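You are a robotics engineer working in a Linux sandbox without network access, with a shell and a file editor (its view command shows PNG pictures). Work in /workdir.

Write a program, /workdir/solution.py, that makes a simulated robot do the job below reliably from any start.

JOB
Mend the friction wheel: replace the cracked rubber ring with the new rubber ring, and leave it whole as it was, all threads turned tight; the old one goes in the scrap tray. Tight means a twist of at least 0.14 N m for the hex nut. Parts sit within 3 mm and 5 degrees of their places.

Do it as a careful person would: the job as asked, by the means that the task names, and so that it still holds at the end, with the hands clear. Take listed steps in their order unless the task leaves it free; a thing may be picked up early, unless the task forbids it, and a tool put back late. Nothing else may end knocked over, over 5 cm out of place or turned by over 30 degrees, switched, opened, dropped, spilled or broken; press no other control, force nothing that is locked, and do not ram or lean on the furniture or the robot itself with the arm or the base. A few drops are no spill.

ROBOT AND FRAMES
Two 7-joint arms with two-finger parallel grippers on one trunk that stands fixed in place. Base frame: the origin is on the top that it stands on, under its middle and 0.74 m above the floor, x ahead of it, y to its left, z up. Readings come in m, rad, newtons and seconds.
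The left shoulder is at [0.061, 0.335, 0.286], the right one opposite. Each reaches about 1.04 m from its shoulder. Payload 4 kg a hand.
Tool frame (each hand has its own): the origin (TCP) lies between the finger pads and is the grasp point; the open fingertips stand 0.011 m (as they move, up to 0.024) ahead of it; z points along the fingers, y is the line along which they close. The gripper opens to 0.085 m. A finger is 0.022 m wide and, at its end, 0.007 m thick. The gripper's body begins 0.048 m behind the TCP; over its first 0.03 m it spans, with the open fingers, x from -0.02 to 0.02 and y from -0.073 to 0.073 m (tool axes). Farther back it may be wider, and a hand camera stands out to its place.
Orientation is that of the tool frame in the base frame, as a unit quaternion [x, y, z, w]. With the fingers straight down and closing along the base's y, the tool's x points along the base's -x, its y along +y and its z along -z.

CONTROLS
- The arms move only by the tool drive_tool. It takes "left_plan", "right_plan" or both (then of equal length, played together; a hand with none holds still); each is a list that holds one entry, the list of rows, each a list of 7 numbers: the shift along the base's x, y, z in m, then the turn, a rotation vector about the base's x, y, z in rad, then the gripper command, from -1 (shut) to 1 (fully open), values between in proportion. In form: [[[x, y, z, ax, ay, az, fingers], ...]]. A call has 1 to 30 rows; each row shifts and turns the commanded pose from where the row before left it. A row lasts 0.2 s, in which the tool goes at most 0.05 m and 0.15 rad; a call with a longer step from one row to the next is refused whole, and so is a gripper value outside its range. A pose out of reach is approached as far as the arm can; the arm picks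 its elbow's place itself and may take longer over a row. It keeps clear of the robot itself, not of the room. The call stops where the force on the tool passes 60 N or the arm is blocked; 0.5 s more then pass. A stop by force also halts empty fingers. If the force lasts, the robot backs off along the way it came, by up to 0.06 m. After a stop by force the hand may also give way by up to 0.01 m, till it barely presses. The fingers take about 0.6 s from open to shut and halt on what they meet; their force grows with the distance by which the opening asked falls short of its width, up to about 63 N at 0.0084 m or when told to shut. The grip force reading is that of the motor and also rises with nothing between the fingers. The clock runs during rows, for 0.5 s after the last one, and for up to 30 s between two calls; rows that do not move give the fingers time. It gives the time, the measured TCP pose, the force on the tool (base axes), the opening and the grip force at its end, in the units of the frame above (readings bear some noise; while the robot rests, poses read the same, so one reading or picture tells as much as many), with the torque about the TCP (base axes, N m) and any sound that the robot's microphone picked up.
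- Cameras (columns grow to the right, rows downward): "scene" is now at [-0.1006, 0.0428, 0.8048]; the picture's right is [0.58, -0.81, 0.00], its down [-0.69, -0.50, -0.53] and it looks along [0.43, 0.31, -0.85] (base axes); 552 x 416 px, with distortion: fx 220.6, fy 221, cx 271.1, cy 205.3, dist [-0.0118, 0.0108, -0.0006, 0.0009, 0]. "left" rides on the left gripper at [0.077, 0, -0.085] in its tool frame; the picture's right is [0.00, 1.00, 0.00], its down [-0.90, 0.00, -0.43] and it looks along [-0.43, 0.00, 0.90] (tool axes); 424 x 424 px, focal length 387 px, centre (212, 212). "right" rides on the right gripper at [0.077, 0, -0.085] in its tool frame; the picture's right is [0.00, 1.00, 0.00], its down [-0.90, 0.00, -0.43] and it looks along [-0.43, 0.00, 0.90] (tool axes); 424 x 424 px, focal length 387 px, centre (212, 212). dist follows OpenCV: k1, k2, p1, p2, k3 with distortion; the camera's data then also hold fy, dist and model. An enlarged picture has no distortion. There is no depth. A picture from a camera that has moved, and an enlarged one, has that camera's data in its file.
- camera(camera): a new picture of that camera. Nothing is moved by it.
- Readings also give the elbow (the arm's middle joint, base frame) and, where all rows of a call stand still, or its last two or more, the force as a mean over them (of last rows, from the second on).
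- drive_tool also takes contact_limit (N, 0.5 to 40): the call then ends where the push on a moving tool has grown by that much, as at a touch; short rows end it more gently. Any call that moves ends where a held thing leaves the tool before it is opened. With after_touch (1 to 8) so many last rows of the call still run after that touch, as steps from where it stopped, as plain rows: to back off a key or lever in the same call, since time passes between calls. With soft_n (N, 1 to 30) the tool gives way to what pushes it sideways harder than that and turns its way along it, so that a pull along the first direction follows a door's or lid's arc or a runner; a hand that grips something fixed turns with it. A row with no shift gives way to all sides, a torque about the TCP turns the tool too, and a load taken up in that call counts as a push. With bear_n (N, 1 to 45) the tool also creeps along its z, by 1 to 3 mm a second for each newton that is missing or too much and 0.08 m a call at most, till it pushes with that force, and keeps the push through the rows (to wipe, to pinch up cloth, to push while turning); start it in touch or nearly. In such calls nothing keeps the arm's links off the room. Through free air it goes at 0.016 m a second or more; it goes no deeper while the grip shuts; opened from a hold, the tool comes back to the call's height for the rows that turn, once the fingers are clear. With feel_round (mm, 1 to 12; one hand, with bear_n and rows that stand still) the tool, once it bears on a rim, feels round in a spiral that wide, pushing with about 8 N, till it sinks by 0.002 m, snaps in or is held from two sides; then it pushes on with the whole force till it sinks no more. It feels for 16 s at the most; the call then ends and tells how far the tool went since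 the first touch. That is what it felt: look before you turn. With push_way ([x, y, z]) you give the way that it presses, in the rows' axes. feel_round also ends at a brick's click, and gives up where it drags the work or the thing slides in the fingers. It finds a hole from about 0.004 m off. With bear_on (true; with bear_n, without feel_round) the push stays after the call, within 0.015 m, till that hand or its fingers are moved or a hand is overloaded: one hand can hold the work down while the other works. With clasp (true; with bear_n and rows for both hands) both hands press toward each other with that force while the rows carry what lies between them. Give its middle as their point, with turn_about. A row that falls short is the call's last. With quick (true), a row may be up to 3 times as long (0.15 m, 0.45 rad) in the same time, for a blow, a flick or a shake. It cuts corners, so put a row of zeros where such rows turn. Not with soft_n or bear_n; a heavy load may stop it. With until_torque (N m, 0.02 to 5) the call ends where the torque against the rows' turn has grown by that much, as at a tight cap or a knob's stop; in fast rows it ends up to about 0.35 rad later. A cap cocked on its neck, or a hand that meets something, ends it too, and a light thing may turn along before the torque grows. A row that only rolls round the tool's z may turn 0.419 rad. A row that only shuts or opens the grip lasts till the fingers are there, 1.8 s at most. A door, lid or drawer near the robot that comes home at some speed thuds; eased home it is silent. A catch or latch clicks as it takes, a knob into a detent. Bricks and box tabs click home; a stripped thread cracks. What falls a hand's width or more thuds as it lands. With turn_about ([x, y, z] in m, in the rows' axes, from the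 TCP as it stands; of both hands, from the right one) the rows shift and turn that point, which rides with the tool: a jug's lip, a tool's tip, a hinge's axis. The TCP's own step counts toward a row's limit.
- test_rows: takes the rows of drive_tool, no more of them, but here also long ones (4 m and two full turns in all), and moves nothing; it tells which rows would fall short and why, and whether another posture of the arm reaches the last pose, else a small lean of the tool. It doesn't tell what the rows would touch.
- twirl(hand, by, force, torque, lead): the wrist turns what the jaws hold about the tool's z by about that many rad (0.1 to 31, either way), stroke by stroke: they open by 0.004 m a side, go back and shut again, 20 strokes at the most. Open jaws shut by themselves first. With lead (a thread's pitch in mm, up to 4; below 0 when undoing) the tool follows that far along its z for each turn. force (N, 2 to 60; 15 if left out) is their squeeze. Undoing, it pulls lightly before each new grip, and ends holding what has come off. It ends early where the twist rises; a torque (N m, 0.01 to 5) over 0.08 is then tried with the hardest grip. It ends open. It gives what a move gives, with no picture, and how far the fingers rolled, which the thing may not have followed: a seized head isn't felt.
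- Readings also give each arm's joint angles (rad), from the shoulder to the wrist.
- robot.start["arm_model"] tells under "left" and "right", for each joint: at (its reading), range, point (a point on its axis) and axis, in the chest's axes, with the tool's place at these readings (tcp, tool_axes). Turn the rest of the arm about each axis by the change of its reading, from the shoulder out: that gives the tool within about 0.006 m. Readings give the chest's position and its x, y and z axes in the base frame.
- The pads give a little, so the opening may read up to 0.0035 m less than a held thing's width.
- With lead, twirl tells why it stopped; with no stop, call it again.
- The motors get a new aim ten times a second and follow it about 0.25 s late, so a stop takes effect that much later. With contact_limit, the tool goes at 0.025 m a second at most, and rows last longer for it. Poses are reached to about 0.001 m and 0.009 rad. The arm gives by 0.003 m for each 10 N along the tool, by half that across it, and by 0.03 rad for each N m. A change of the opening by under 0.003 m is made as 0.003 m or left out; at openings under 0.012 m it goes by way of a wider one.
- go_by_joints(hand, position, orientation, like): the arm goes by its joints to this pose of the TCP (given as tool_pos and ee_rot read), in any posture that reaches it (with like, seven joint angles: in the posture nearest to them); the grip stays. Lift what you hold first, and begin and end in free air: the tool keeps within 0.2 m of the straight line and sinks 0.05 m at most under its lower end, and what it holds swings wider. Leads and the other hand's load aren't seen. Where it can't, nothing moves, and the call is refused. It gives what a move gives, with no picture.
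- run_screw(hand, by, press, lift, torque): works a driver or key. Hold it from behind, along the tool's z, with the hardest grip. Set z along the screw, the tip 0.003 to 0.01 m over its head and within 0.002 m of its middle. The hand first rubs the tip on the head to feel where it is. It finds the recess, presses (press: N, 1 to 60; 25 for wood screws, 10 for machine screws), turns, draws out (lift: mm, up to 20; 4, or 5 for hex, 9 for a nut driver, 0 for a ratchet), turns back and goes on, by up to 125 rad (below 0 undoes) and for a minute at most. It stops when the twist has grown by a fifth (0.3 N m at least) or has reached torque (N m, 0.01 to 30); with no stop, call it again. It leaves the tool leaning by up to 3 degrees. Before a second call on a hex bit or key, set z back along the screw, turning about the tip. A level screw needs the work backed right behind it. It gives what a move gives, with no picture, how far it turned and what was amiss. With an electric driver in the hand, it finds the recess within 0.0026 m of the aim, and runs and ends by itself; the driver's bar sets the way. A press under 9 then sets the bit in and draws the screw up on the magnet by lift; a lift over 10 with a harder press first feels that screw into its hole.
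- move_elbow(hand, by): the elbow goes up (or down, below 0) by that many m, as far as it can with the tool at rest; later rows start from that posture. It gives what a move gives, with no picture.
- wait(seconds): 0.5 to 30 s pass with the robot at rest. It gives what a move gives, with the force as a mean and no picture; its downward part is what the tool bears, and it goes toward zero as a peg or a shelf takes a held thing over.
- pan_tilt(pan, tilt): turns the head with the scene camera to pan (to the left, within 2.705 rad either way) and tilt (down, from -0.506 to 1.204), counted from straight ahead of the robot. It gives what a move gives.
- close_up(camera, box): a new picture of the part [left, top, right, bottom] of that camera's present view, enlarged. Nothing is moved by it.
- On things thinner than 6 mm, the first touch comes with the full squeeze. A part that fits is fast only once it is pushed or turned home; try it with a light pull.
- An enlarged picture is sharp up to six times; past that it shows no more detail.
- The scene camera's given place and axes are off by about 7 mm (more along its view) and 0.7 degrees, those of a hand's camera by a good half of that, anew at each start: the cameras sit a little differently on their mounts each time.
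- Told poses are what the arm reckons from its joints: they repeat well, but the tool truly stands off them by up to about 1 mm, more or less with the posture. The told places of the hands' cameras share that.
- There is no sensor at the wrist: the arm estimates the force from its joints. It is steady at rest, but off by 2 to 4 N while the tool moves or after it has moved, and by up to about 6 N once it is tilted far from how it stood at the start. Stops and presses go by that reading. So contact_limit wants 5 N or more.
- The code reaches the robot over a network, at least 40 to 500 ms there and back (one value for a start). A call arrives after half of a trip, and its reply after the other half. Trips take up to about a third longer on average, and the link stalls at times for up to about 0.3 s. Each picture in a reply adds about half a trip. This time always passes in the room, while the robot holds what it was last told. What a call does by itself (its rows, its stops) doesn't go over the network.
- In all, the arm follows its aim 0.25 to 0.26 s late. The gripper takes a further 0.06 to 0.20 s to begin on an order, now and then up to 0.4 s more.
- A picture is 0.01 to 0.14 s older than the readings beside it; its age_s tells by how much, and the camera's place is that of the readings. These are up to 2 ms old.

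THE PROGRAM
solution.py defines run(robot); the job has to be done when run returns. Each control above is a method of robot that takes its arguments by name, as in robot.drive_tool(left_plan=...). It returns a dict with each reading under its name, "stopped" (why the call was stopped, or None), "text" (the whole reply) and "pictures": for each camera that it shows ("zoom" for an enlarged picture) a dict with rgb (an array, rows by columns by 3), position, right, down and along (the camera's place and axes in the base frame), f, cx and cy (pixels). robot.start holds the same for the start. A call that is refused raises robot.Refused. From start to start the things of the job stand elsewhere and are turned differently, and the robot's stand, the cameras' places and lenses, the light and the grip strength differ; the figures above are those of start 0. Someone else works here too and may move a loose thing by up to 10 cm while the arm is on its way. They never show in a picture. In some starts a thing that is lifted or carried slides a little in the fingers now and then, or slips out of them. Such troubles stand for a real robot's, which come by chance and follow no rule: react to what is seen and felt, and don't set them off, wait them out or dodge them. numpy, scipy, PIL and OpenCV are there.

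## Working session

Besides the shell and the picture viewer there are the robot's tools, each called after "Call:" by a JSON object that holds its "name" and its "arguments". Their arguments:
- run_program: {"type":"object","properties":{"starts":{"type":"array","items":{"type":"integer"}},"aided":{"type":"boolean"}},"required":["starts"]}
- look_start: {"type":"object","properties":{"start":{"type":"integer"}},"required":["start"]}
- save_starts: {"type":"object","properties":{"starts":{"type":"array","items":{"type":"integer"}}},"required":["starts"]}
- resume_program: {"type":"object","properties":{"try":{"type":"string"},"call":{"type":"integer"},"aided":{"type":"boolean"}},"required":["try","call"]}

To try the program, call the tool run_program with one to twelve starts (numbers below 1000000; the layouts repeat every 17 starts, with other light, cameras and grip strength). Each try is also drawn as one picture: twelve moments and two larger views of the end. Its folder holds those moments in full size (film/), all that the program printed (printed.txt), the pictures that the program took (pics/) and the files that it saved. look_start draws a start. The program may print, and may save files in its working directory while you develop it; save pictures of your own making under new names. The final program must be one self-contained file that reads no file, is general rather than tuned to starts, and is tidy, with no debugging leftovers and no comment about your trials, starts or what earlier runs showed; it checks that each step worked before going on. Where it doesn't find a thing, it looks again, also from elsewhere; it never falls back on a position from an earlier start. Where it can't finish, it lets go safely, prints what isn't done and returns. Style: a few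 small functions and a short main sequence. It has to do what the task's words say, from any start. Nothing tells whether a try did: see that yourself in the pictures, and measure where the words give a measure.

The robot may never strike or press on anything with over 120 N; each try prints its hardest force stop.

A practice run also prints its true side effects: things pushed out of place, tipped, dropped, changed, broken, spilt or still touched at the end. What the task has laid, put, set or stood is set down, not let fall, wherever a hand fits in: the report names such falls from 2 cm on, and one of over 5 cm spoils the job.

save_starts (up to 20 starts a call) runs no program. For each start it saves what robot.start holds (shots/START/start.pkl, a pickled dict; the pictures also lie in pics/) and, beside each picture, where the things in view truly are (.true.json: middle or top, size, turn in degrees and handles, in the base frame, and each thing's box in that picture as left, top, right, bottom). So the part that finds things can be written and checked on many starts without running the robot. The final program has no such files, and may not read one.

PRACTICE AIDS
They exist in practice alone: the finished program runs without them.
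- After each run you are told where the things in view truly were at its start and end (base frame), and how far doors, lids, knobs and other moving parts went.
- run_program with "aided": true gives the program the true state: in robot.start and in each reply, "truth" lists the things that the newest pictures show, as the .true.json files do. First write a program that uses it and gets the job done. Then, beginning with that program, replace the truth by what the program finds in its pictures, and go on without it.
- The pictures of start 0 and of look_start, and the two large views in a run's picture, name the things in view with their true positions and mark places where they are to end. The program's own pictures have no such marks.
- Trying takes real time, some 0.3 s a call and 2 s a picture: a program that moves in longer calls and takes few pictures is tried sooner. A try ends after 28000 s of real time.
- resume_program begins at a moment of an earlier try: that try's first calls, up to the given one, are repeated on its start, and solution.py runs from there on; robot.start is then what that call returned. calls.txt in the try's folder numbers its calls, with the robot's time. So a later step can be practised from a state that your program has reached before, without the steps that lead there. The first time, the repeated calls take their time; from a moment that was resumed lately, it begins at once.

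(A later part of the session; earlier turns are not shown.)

View /tmp/a.png

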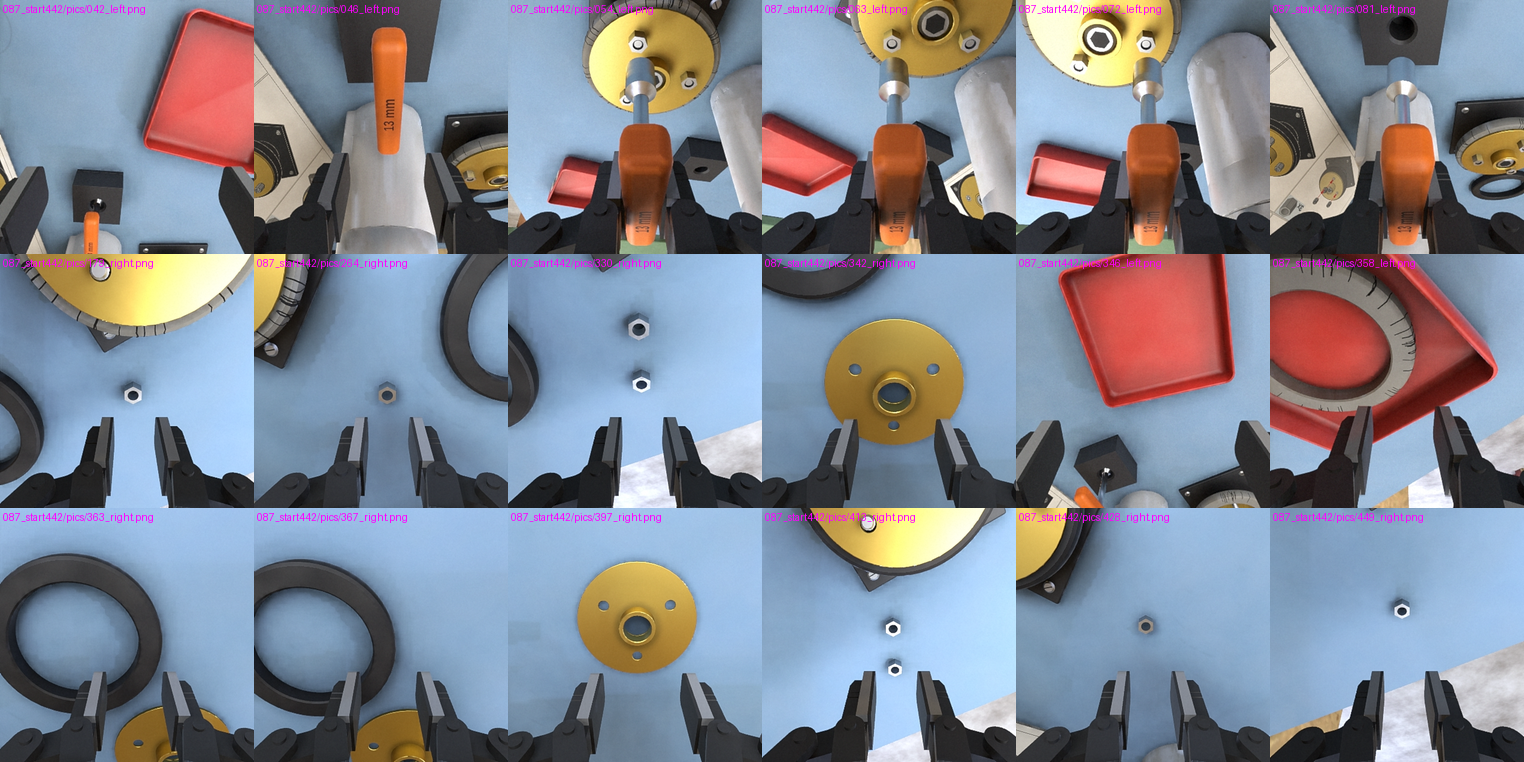

